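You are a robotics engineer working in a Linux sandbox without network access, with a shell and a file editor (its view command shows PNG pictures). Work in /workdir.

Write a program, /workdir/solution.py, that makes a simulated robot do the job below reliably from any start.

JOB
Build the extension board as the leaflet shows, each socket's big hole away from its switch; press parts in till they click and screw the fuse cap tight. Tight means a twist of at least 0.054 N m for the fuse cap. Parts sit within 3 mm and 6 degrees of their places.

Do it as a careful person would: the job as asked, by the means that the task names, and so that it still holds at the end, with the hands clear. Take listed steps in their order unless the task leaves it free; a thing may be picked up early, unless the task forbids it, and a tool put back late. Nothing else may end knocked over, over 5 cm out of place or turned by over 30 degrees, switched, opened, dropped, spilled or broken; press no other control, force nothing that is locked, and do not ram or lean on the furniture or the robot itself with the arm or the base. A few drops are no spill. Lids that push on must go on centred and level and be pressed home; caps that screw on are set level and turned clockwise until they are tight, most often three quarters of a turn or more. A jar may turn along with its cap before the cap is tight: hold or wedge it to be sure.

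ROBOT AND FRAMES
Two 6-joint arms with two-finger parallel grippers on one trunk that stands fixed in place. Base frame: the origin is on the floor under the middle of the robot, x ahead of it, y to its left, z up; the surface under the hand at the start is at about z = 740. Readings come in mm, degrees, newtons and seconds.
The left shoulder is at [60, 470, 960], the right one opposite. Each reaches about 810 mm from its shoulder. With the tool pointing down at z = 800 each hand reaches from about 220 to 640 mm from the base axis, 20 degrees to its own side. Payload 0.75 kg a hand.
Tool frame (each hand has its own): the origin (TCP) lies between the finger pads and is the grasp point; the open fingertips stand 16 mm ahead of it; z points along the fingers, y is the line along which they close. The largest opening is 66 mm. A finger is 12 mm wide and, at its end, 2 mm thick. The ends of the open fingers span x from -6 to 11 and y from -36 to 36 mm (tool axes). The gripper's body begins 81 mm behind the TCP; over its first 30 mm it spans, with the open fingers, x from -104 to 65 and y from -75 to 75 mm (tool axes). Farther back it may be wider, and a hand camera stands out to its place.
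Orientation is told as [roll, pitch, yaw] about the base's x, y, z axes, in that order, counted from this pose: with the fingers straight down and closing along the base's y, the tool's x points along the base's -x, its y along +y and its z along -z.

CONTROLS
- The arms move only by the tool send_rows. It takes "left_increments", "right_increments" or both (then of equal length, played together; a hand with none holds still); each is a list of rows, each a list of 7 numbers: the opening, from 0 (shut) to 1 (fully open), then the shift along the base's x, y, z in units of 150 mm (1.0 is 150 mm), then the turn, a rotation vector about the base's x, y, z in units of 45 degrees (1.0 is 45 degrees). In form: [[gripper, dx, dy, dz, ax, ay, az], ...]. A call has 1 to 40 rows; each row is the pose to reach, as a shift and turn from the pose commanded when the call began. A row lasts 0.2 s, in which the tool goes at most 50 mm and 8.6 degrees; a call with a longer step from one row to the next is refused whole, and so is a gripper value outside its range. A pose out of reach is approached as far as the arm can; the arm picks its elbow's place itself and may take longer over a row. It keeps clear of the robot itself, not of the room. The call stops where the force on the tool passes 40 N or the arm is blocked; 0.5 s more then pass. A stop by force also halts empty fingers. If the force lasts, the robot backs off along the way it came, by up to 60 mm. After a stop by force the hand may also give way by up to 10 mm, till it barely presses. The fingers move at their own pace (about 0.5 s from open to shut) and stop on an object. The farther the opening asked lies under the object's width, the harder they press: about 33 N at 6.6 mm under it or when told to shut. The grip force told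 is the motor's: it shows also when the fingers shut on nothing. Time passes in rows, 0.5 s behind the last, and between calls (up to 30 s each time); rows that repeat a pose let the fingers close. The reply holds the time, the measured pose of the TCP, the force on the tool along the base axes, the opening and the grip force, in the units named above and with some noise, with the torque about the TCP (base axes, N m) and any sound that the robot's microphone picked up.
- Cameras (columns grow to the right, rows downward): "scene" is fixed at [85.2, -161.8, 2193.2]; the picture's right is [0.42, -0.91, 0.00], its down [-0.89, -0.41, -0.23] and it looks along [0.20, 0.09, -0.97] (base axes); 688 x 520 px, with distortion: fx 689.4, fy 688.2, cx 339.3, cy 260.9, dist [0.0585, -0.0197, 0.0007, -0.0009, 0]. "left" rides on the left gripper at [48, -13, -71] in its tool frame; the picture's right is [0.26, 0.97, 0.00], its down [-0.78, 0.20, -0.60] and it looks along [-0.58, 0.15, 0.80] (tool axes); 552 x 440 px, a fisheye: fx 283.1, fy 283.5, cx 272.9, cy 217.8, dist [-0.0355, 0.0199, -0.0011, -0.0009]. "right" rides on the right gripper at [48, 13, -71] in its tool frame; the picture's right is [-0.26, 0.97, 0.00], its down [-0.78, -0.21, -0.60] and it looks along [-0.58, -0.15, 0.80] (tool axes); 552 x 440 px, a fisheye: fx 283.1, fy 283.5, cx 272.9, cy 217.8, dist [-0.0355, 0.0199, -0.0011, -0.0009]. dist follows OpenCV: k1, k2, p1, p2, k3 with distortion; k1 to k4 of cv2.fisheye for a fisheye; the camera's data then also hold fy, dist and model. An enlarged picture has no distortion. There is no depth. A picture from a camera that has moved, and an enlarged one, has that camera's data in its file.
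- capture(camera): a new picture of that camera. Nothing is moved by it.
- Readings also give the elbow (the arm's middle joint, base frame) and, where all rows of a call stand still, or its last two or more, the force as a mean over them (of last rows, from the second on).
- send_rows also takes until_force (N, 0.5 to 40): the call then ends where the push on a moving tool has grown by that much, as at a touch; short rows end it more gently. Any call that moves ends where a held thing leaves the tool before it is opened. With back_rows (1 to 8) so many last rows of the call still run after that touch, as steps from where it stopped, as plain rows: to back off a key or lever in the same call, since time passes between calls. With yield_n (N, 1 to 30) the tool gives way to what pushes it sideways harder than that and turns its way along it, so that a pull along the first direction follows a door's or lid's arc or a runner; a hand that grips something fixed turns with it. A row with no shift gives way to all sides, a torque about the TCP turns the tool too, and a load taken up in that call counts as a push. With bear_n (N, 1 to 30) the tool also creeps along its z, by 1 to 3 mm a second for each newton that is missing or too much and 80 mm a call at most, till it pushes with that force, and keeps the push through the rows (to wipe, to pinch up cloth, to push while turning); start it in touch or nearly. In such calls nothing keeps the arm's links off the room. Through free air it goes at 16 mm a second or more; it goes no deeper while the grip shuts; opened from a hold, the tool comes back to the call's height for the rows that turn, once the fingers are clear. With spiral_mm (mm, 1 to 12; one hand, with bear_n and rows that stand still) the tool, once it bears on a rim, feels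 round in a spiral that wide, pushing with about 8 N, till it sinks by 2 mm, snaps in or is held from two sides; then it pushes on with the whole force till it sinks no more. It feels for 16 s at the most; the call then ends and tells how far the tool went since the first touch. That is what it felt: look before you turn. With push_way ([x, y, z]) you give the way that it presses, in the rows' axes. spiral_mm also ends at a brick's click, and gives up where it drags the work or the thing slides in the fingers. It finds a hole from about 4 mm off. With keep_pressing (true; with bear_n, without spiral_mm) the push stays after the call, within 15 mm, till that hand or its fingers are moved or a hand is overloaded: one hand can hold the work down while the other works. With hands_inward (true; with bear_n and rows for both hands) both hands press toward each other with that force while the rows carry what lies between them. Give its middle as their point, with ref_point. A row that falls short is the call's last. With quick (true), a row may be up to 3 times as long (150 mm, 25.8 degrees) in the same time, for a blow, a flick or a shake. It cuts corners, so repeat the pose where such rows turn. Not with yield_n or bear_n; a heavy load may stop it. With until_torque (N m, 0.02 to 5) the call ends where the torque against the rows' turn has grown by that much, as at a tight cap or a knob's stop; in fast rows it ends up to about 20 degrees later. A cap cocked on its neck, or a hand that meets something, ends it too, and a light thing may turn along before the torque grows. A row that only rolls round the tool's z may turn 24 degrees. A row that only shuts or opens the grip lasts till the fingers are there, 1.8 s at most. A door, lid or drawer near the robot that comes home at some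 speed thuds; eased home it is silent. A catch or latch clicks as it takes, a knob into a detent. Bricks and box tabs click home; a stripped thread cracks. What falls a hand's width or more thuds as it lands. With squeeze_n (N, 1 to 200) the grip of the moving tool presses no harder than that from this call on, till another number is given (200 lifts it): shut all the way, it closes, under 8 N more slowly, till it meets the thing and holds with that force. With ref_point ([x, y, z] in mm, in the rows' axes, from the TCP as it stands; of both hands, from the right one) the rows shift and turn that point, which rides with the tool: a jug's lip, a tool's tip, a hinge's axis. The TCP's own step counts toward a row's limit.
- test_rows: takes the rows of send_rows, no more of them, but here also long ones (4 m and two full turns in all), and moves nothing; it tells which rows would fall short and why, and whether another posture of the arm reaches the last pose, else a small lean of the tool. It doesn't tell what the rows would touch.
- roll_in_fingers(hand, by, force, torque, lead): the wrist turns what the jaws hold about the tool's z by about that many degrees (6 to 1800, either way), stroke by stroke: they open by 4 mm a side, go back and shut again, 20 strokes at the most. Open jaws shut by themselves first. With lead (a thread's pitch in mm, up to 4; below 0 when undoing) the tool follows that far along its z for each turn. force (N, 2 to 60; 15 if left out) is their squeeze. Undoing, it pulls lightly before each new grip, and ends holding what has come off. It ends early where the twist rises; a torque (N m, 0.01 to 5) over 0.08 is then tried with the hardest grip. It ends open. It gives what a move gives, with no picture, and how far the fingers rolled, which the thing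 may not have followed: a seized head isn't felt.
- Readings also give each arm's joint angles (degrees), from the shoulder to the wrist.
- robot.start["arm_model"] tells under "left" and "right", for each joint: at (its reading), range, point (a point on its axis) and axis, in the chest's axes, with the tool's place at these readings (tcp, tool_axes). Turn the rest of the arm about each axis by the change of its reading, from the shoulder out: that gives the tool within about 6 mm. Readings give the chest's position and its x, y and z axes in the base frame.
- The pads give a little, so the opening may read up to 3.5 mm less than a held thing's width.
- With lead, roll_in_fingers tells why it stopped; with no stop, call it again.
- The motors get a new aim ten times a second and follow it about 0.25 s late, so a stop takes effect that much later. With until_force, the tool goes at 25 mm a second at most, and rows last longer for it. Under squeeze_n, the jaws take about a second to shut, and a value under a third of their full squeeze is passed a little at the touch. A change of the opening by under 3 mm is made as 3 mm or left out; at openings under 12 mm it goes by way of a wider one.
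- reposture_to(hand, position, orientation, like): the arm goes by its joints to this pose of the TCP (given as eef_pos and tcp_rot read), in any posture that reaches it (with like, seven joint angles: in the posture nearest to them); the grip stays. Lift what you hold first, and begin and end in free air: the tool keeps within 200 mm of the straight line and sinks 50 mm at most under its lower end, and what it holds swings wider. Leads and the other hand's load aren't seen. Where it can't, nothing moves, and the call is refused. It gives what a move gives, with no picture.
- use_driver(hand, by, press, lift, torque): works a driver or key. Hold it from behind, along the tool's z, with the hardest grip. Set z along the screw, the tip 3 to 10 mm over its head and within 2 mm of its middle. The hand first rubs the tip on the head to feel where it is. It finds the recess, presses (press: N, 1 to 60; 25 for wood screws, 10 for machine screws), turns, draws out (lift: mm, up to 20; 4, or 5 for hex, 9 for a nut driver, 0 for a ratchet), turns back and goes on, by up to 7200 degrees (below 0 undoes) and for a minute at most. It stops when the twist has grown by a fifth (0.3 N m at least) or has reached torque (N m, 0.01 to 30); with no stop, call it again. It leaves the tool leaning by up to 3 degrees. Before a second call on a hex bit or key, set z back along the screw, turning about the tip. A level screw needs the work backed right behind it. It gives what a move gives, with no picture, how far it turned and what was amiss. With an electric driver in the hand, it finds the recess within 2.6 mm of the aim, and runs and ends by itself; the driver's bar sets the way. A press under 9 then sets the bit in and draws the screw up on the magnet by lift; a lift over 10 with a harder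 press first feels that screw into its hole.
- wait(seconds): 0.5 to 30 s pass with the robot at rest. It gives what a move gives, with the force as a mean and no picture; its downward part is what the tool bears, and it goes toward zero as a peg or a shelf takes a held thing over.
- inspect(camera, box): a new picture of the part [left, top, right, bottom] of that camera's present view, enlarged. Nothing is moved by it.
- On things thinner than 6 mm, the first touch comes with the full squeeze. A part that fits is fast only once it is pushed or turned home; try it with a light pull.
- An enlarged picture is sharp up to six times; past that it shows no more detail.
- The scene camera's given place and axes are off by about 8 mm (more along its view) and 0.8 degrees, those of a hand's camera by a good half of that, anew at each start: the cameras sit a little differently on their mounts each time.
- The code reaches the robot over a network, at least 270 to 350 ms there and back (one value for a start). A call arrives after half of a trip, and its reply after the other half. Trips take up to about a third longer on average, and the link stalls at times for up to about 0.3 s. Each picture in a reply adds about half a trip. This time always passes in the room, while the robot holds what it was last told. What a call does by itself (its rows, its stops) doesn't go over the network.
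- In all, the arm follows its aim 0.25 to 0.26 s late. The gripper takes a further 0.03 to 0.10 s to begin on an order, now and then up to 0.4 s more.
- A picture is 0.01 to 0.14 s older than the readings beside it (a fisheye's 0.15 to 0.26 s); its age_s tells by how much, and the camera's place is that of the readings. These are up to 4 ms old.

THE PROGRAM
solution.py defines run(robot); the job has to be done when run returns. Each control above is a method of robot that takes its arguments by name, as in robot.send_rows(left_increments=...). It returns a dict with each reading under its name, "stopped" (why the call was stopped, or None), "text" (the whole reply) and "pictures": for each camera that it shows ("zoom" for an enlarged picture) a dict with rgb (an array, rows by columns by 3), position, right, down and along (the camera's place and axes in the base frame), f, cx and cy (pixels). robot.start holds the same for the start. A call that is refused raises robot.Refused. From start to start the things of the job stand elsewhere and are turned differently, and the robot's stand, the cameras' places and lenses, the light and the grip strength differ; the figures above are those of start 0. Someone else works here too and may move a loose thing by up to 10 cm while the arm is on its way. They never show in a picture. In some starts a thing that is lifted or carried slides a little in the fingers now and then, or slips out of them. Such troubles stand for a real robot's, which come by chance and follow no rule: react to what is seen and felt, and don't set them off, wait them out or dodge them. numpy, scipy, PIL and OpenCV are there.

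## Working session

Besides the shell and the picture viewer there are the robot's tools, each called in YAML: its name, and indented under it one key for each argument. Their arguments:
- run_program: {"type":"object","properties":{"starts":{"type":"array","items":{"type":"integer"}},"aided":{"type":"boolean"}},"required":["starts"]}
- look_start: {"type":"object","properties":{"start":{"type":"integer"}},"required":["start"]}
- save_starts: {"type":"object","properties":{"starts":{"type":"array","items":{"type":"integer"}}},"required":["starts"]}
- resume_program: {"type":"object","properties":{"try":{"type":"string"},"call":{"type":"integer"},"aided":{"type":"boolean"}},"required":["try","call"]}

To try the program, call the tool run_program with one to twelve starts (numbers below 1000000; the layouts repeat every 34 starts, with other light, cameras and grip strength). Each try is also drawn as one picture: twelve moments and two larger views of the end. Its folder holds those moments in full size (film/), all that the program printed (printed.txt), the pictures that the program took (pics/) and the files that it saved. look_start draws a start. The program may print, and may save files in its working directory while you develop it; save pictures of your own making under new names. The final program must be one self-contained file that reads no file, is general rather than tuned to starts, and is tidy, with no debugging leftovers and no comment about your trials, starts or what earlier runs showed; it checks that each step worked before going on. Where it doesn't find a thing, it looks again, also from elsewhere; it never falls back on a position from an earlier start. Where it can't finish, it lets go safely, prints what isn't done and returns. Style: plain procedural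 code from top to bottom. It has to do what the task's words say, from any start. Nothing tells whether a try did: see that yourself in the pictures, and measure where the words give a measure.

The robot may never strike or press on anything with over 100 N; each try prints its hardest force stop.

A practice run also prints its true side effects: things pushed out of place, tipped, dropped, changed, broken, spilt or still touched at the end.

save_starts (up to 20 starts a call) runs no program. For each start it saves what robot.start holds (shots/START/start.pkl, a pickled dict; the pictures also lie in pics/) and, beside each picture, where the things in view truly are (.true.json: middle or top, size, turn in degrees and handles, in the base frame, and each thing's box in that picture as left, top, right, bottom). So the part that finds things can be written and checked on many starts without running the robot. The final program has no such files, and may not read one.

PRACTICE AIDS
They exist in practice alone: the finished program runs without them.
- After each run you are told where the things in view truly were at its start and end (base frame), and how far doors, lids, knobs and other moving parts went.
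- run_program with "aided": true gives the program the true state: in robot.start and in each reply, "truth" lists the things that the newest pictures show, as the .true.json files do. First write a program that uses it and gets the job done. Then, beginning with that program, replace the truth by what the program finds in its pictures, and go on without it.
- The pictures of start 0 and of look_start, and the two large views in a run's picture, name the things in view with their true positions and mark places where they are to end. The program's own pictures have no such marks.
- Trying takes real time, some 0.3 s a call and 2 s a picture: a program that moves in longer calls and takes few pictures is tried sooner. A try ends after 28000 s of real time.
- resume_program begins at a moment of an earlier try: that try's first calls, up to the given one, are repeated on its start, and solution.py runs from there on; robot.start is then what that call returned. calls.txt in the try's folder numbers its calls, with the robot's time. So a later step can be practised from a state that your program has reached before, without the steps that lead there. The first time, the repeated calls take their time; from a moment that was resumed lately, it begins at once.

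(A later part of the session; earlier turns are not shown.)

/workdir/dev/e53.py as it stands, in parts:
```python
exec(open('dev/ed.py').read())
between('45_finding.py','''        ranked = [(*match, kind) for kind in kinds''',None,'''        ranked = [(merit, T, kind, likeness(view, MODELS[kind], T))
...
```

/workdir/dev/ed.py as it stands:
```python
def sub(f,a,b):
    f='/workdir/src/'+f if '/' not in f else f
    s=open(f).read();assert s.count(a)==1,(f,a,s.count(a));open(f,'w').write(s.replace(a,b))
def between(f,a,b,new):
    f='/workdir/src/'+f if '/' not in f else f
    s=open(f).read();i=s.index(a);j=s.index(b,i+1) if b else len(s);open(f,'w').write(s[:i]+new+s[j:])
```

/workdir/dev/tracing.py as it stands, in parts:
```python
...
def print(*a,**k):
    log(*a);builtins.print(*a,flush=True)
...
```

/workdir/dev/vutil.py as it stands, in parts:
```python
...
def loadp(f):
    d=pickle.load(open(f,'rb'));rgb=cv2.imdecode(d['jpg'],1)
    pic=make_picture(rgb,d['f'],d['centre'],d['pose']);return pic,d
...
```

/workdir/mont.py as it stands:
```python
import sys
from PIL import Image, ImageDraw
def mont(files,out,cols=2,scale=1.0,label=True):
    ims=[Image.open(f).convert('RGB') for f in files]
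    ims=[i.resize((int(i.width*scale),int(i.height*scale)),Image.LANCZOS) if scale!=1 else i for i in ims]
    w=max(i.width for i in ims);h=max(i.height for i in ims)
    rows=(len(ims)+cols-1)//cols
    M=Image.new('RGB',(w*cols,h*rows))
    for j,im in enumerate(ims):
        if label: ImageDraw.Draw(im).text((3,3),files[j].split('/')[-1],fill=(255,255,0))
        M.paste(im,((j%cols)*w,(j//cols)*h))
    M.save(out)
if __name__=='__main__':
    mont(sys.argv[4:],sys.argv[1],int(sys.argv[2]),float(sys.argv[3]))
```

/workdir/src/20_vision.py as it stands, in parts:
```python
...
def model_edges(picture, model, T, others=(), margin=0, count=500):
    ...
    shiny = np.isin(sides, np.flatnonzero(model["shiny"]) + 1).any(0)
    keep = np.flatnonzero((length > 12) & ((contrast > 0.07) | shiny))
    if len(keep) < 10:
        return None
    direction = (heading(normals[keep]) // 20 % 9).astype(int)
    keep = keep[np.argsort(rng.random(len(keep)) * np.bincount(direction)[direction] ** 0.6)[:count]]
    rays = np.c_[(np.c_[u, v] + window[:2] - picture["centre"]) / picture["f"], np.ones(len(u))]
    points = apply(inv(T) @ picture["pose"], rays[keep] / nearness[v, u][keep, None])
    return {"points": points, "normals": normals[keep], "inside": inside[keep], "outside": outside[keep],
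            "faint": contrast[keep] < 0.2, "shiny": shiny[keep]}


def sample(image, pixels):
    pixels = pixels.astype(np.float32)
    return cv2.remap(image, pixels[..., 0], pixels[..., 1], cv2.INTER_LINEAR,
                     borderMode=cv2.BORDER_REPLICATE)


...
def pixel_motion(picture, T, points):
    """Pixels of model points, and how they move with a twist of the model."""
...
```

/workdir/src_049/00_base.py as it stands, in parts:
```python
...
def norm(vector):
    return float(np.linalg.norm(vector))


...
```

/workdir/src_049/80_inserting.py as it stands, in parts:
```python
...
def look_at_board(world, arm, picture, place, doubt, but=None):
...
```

```bash
cd /workdir && awk '/===== 0 /{f=1} /===== 1 /{exit} f' runs/049_start19/log.txt | grep -v -E "CHECK|corners" | sed -E 's/^\[[0-9]+\] //; s/ +/ /g; s/\[ /[/g; s/array//g' | cut -c1-130 | tail -19; grep -h "seat .*rail" runs/04[89]*/log.txt | sed -E 's/^\[[0-9]+\] //; s/ +/ /g; s/\[ /[/g; s/array//g' | cut -c1-130 | awk '{print}' | head -48 | awk '{printf "%s\n", $0}' | cut -c6-120 | sed 's/,//g' | awk 'NR%2==1'
```

```text
in hand live rail [0.26 0.74 0.75] [-1.02 0.93 2.1 -0.03 -1.57 -0.01] #33
board 0.85 [-2.97 -2.42 0.52 -0.25 0.09 -0.95] #34
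in? 4.8 [-2.73 3.09 3.07 0.43 -0.96 1.63] 
in hand live rail [0.76 0.74 0.67] [-1.02 0.93 2.1 -0.03 -1.57 -0.01] #35
board 0.71 [-0.13 1.8 -0.27 0.26 -0.17 0.24] #36
above [1 -1] [-2.66 -3.78 -3.86 22.98 1.76 0.28] 
dipped [-5.26 -3.57 4.92 23.02 2.27 0.28] [-2.6 3.3 2.2] 
stage [-1.79 -5.58 6.21 22.62 2.71 0.76] [-4.2 8.3 2.6] 
stage [1.11 -5.22 3.03 23.06 0.1 0.25] [3.8 -6.4 -2.2] 
stage [1.48 -3.85 1.78 23.36 -0.02 0.32] [6.6 -6.7 -2.8] 
stage [3.59 3.23 2.18 11.74 -0.16 -0.55] [-2.4 7.2 3. ] 
stage [4.2 3.51 2.66 -0.01 -0.43 -0.37] [-4. 7. 2.5] 
in hand live rail [0.88 0.75 0.73] [-1.02 0.93 2.1 -0.03 -1.57 -0.01] #37
board 0.84 [-2.33 -2.16 0.68 -0.04 0.31 -0.45] #38
in? 4.2 [-0.22 -0.48 3.68 0.1 -0.27 0.05] 
TRIES live rail 3 
press 12 [0.7 -0.19 1.86 0.18 -0.31 -0.16] [-1.9 1.3 14.8] 
board 0.8 [0.01 3.8 0.04 -0.3 0.08 0.15] #39
seat live rail [0.76 0.79] [([0.19, 0.2 , -0.82, -0.17, -0.06, -0.01]), ([3.7 , -0.6 , 4.22, -1.08, -2.48, -0.24])] #40
live rail [0.95 0.91] [([-0.07 -0.22 0.13 -0.09 -0.15 0.14]) ([-0.05 -0.27 0.29 -0.32 -0.27 0.12])] #33
earth rail [0.75 0.86] [([-0.35 0.1  1.44 -0.19 0.09 0.08]) ([-1.67 -0.17 4.05 -1.15 1.29 0.07])] #53
live rail [0.75 0.72] [([0.31 -0.09 0.87 -0.18 0.15 -0.29]) ([0.48 -0.49 0.59 -1.82 0.19 -0.38])] #36
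earth rail [0.81 0.82] [([-0.55 0.49 0.28 -0.16 -0.03 -0.04]) ([-0.65 0.1  0.26 -1.19 -0.24 -0.08])] #56
neutral rail [0.95 0.95] [([-0.43 0.13 1.26 -0.11 0.11 0. ]) ([-0.59 -0.03 1.7  -0.22 0.36 -0.03])] #43
live rail [0.85 0.83] [([-0.39 -0.46 0.4  -0.09 -0.08 0.02]) ([-0.48 -0.42 0.04 -0.16 -0.41 -0.01])] #32
earth rail [0.87 0.86] [([-0.01 -0.42 0.45 0.09 0.03 -0.02]) ([0.01 -0.52 0.83 0.32 0.27 -0. ])] #52
neutral rail [0.87 0.93] [([0.45 0.27 1.16 -0.28 0.07 0.01]) ([0.56 0.03 1.54 -1.49 0.28 0.06])] #64
live rail [0.53 0.6 ] [([0.01 -0.02 -0.7  -0.12 -0.01 -0.09]) ([2.77 -0.25 1.24 -0.04 -1.06 -0.26])] #36
earth rail [0.82 0.84] [([0.56 0.37 -0.06 -0.31 0.01 -0.13]) ([1.38 -0.5  5.25 -3.23 -3.19 -0.24])] #56
neutral rail [0.94 0.96] [([-0.15 -0.6  0.57 0.31 -0.09 -0.03]) ([-0.14 -0.61 1.18 0.64 0.26 -0.03])] #4
live rail [0.79 0.88] [([0.43 -0.49 1.43 0.14 0.04 -0.16]) ([1.83 -0.58 -0.71 -0.73 -1.05 -0.22])] #32
earth rail [0.88 0.94] [([-0.68 -0.15 0.06 0.16 -0.07 0.02]) ([-0.76 -0.13 0.86 1.07 -1.37 -0.05])] #60
neutral rail [0.75 0.68] [([0.19 -0.07 1.14 0.37 0.09 -0.05]) ([0.2  0.17 1.09 1.82 0.04 -0.03])] #50
live rail [0.76 0.77] [([0.34 -0.09 1.41 0.27 0.09 0.03]) ([0.42 -0.02 1.53 1.05 0.26 0.07])] #88
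neutral rail [0.85 0.91] [([0.45 0.18 0.91 -0.02 0.12 0. ]) ([0.65 0.16 1.21 -0.11 1.1  -0.06])] #43
live rail [0.89 0.9 ] [([-0.06 -0.  0.29 -0.23 -0.23 -0.03]) ([0.46 -0.11 -0.65 -1.31 -0.92 0.02])] #35
earth rail [0.87 0.86] [([0.08 0.3  0.8  -0.24 -0.09 -0.02]) ([0.13 0.16 1.04 -1.42 0.08 0.07])] #55
live rail [0.69 0.76] [([0.41 -0.01 0.24 0.13 -0.04 -0.05]) ([0.49 0.27 0.74 1.55 -0.16 -0.14])] #35
neutral rail [0.69 0.81] [([0.32 0.52 0.97 -0.17 -0.05 -0.11]) ([0.44 -0.01 1.54 -2.51 -0.4  -0.08])] #5
earth rail [0.8 0.83] [([-0.2  -0.25 0.08 -0.02 -0.06 0.09]) ([-0.09 -0.44 0.92 0.17 -1.24 -0.14])] #69
neutral rail [0.63 0.68] [([0.07 -0.13 1.61 0.21 0.17 -0.13]) ([-0.67 0.57 6.28 1.57 3.21 -0.45])] #42
live rail [0.91 0.94] [([0.23 0.19 -0.62 0.05 0.09 0.09]) ([1.15 0.55 1.24 1.07 -0.37 0.1 ])] #46
earth rail [0.89 0.87] [([-0.02 0.12 1.57 0.06 0.1  0.05]) ([-0.25 0.02 2.4  -0.87 0.62 0.17])] #66
```

```bash
cd /workdir && cat dev/t53.py dev/t54.py; ls v/w*.pkl | tr '\n' ' '; grep -h "] look " runs/04[89]*/log.txt | python3 -c "
import sys,re,collections,numpy as np
d=collections.defaultdict(list)
for l in sys.stdin:
    m=re.match(r'\[\d+\] look (.*?) \[(.*?)\] ',l)
    s=[float(x) for x in re.findall(r'[\d.]+',m.group(2))]
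    if s: d[m.group(1)].append(max(s))
for k,v in d.items(): print(k,len(v),np.sort(v)[:9],np.median(v))
"
```

```text
exec(open('dev/vutil.py').read())
for f in sys.argv[1:]:
    w=load_world(f);out=[]
    b=things_of(w,'block')[0];w['things'].append({'kind':'fuse','pose':b['pose']@FUSE_IN_BLOCK,'state':'loose','block':b})
    loose=[t for t in w['things'] if t['kind'] not in('shell','block')]
    now={id(t):options(w,relief(w,[t]),t['kind'],[t['pose']],5)[0].min() for t in loose}
    base=list(w['things'])
    for t in loose:
        last=max(i for i,(k,p) in enumerate(STEPS) if k==t['kind'])
        w['things']=[x for x in base if x is t or x['kind'] not in [k for k,p in STEPS[:last] if k!=t['kind']]]+[{'kind':k,'pose':w['board']['pose']@p,'state':'seated'} for k,p in STEPS[:last]]
        later=options(w,relief(w,[t]),t['kind'],[t['pose']],5)[0].min()
        if later>3.5: out.append('%s(%d,%d) %.1f->%.1f'%(t['kind'],*centre_of(t)[:2],now[id(t)],later))
    print(f,*out)
exec(open('dev/vutil.py').read())
CASES=[(17,'surge guard',639,53),(3,'lamp',623,139),(3,'switch',590,82),(32,'lamp',590,-54),(8,'socket',589,-6),(8,'live rail',238,448),(11,'lamp',591,-40),(14,'live rail',226,418),(14,'switch',567,-38),(16,'switch',654,115),(18,'switch',630,41),(22,'switch',607,-16),(7,'holder',608,62),(21,'switch',562,70)]
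ims=[]
for n,kind,x,y in CASES:
    w=load_world('v/w%d.pkl'%n);t=min(things_of(w,kind),key=lambda t:norm(centre_of(t)[:2]-(x,y)))
    maps=relief(w,[t]);G=GRASPS[kind];E=equivalents(kind,t['pose'])
    base=(E[:,None]@G['poses']).reshape(-1,4,4);wd=np.resize(G['widths'],len(base))
    s='';c=centre_of(t)
    for name,vals in(('yaw',(0,10,20,30,45)),('roll',(10,20,30))):
        s+=' '+name
        for a in vals:
            best=np.inf
            for sg in(1,-1):
                if name=='yaw': T=pose(p=c)@pose(rz(sg*a))@pose(p=-c)@base
                else:
                    ax=np.cross(base[:,:3,1],UP);ax/=np.linalg.norm(ax,axis=1,keepdims=True)+1e-9
                    R=Rotation.from_rotvec(ax*sg*a*DEG).as_matrix();pv=apply(base,np.array([[2.,0,9]]))[:,0]
                    T=pose(p=pv)@pose(R)@pose(p=-pv)@base
                    low=np.array([apply(B,opened(TIP_POINTS,o+8))[:,2].min() for B,o in zip(T,wd)]);T=raised(T,np.clip(TABLE+1.5-low,0,6))
                for arm in w['arms'].values(): best=min(best,tool_costs(arm,maps,T,np.minimum(wd+(10 if name=='yaw' else 8),66)).min())
            s+=' %d:%.1f'%(a,best)
    print(n,kind,c[:2].round(),[round(norm((c-S)[:2])) for S in SHOULDERS.values()],s)
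    h=relief(w)[0];im=np.clip((h-TABLE)*4,0,255).astype(np.uint8)[::-1,::-1];im=np.dstack([im]*3).copy()
    u,v=int(MAP_SIZE[1]-(c[1]-MAP_LOW[1])),int(MAP_SIZE[0]-(c[0]-MAP_LOW[0]));cv2.circle(im,(u,v),40,(255,0,0),2);cv2.putText(im,str(n),(u-220,v-90),0,1,(0,200,0),2)
    ims.append(crop(im,(u-230,v-120,u+230,v+200)))
grid(ims,5,'v/a.png',.7)
v/w0.pkl v/w1.pkl v/w10.pkl v/w11.pkl v/w12.pkl v/w14.pkl v/w15.pkl v/w16.pkl v/w17.pkl v/w18.pkl v/w19.pkl v/w20.pkl v/w21.pkl v/w22.pkl v/w24.pkl v/w25.pkl v/w3.pkl v/w31.pkl v/w32.pkl v/w4.pkl v/w5.pkl v/w7.pkl v/w8.pkl v/w9.pkl live rail 21 [0.78 0.79 0.8  0.8  0.81 0.82 0.83 0.83 0.85] 0.85
neutral rail 15 [0.57 0.73 0.75 0.76 0.77 0.78 0.79 0.81 0.82] 0.81
earth rail 15 [0.77 0.78 0.79 0.79 0.8  0.82 0.82 0.84 0.84] 0.84
surge guard 25 [0.32 0.8  0.81 0.82 0.83 0.83 0.84 0.84 0.86] 0.9
frame 24 [0.5  0.54 0.57 0.59 0.59 0.64 0.65 0.67 0.67] 0.675
charger 21 [0.49 0.64 0.74 0.75 0.79 0.79 0.79 0.8  0.81] 0.85
socket 43 [0.45 0.83 0.94 0.95 0.97 0.97 0.97 0.98 0.98] 1.0
switch 58 [0.67 0.67 0.68 0.7  0.73 0.74 0.74 0.76 0.76] 0.825
holder 13 [0.74 0.76 0.79 0.79 0.8  0.8  0.8  0.81 0.81] 0.8
lamp 15 [0.6  0.64 0.64 0.66 0.67 0.69 0.69 0.71 0.72] 0.71
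cover 9 [0.86 0.87 0.89 0.89 0.89 0.89 0.9  0.95 0.95] 0.89
block 12 [0.74 0.8  0.82 0.87 0.88 0.89 0.89 0.89 0.89] 0.89
fuse 12 [0.37 0.4  0.41 0.41 0.43 0.44 0.44 0.47 0.57] 0.44
cap 9 [0.53 0.54 0.65 0.76 0.8  0.8  0.84 0.86 0.91] 0.8
```

```bash
cd /workdir && grep "look frame" runs/049_start{16,10,19,15}/log.txt | cut -c1-120 | head -12; python3 mont.py v/a.png 2 0.9 runs/049_start16/o$(printf %03d $(grep "look frame" runs/049_start16/log.txt | head -1 | sed 's/.*#//')).jpg runs/049_start10/o$(printf %03d $(grep "look frame" runs/049_start10/log.txt | head -1 | sed 's/.*#//')).jpg
```

```text
runs/049_start16/log.txt:[221] look frame [(0.68)] [ 13.64 -13.43   0.47   0.11  -0.11   0.81] #64
runs/049_start16/log.txt:[240] look frame [(0.67)] [ 16.31 -13.41   0.93   0.17   0.34   0.84] #66
runs/049_start16/log.txt:[245] look frame [(0.54)] [-0.28  0.01 -0.79  0.13 -0.08 -0.07] #67
runs/049_start16/log.txt:[356] look frame [(0.64)] [ 0.81  2.2  -0.04  0.34 -0.    0.34] #89
runs/049_start16/log.txt:[457] look frame [(0.59)] [-0.2  -0.27 -1.03  0.3   0.32 -0.15] #108
runs/049_start16/log.txt:[577] look frame [(0.57)] [ 1.01 -0.47  1.39 -0.05  0.74  0.41] #130
runs/049_start16/log.txt:[696] look frame [(0.65)] [ 0.79 -0.65  1.6  -1.19 -0.58 -0.  ] #152
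runs/049_start16/log.txt:[820] look frame [(0.59)] [-0.21 -1.45 -0.02 -0.69 -0.16 -0.19] #174
runs/049_start16/log.txt:[934] look frame [(0.5)] [ 0.28  0.04 -1.91 -0.23 -0.76 -0.37] #196
runs/049_start10/log.txt:[210] look frame [(0.68)] [ 2.26  2.98 -0.57 -0.07  0.32 -0.15] #61
runs/049_start19/log.txt:[265] look frame [(0.75)] [ 6.24  5.27  0.71 -0.02  0.16 -0.01] #72
runs/049_start15/log.txt:[284] look frame [(0.78)] [-3.77 -4.17  0.99  0.18  0.4   0.1 ] #79
```

View /workdir/v/a.png

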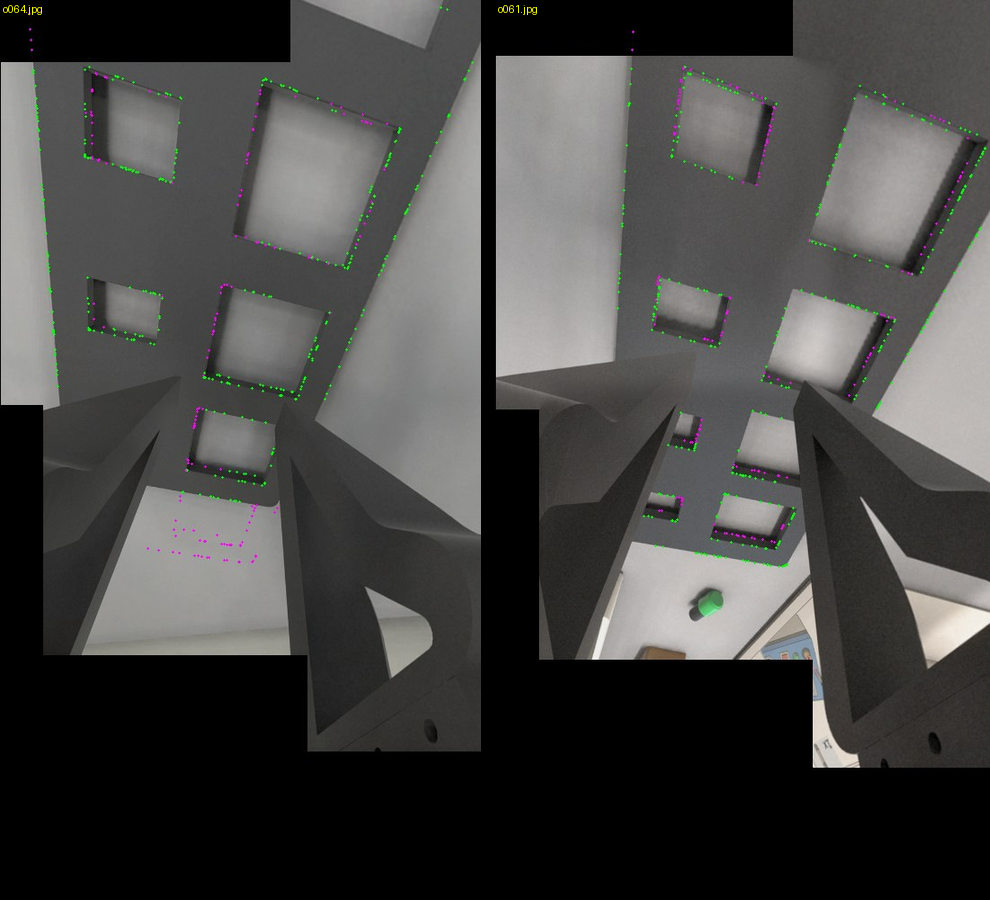

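```bash
cd /workdir && cat > dev/f3.py <<'E'
exec(open('/workdir/dev/vutil.py').read())
def trace(*a,**k): pass
import re
res=[]
for run in ['runs/049_start20','runs/049_start19','runs/049_start7']:
    lines=open(run+'/log.txt').read().split('===== 1 ')[0].split('===== 0 ')[1].split('\n')
    fs=[run+'/p%03d.pkl'%int(l.split('#')[1]) for l in lines if '] board ' in l and '#' in l][:9]
    out=[]
    for f in fs:
        pic,d=loadp(f);arm=[a for a in d['arms'].values() if a['held']]
        if not arm: continue
        arm=arm[0];w={'things':d['things'],'board':d['things'][0]};T0=w['board']['pose']
        xs=[]
        for dx in(-1.5,1.5):
            w['board']['pose']=T0@at(dx,0,0)
            try: look_at_board(w,arm,pic,STEPS[0][1],2);xs.append((inv(T0)@w['board']['pose'])[0,3])
            except Setback: xs.append(np.nan)
        out.append('%.1f/%.1f'%tuple(xs))
    print(run,*out)
E
python3 dev/f3.py; python3 - <<'E'
exec(open('dev/ed.py').read())
sub('20_vision.py','''    return {"points": points, "normals": normals[keep], "inside": inside[keep], "outside": outside[keep],
            "faint": contrast[keep] < 0.2, "shiny": shiny[keep]}
''','''    return {"points": points, "normals": squared_up(picture, T, points, normals[keep]), "inside": inside[keep],
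            "outside": outside[keep], "faint": contrast[keep] < 0.2, "shiny": shiny[keep]}


def squared_up(picture, T, points, normals):
    """Makes the normals exact where an edge runs along one of the model's axes."""
    axes = (pixel_motion(picture, T, points)[1][:, :, :3] @ T[:3, :3]).swapaxes(1, 2)
    axes /= np.linalg.norm(axes, axis=2, keepdims=True) + 1e-9
    slants = np.einsum("nk,njk->nj", normals, axes)
    nearest = np.arange(len(points)), np.abs(slants).argmin(1)
    return normals - axes[nearest] * (slants[nearest] * (np.abs(slants[nearest]) < 0.2))[:, None]
''')
E
python3 dev/f3.py
```

```text
runs/049_start20 -1.6/2.3 -0.6/1.8 -1.5/1.8 -0.9/1.4 3.6/5.3 -1.2/0.9 -0.2/3.3 -1.2/0.7 2.5/5.1
runs/049_start19 -2.1/2.3 -1.9/-1.9 -2.0/3.7 2.1/1.3 0.7/2.5 -6.8/-1.8 2.2/3.2
runs/049_start7 -0.7/-0.3 0.5/0.9 -3.5/-1.0 0.3/5.9 -2.4/0.4 2.6/5.5 -0.5/1.6 1.7/2.5 -1.9/-1.6
runs/049_start20 -4.3/2.1 0.3/1.7 -1.2/3.3 -1.3/2.3 -0.0/5.0 0.6/1.5 -1.5/2.8 -2.3/1.7 -1.4/1.6
runs/049_start19 -0.9/-1.8 -1.8/-2.0 -0.9/3.5 2.3/1.5 -1.1/3.1 -6.7/-2.0 -2.0/0.6
runs/049_start7 -0.2/0.8 0.3/1.1 -4.5/0.5 5.6/5.9 0.1/0.7 2.5/4.7 1.3/1.9 2.3/2.8 -1.7/-1.6
```

```bash
cd /workdir && python3 - <<'E'
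exec(open('dev/ed.py').read())
between('20_vision.py','''    return {"points": points, "normals": squared_up''','''def sample(''','''    return {"points": points, "normals": normals[keep], "inside": inside[keep], "outside": outside[keep],
            "faint": contrast[keep] < 0.2, "shiny": shiny[keep]}


''')
E
grep "] board" runs/049_start7/log.txt | head -4; n=$(grep "] board" runs/049_start7/log.txt | head -3 | sed 's/.*#//'); python3 mont.py v/a.png 3 0.75 $(for i in $n; do printf "runs/049_start7/o%03d.jpg " $i; done)
```

```text
[80] board 0.75 [ 0.06  0.63 -0.02 -0.12 -0.08  0.03] #28
[85] board 0.92 [-0.48 -0.48  0.61 -0.06  0.29 -0.07] #30
[96] board 0.88 [-0.2   3.49  0.59  0.12  0.07  0.29] #32
[102] board 0.9 [-0.07 -5.41  0.55 -0.42  0.08 -0.43] #34
```

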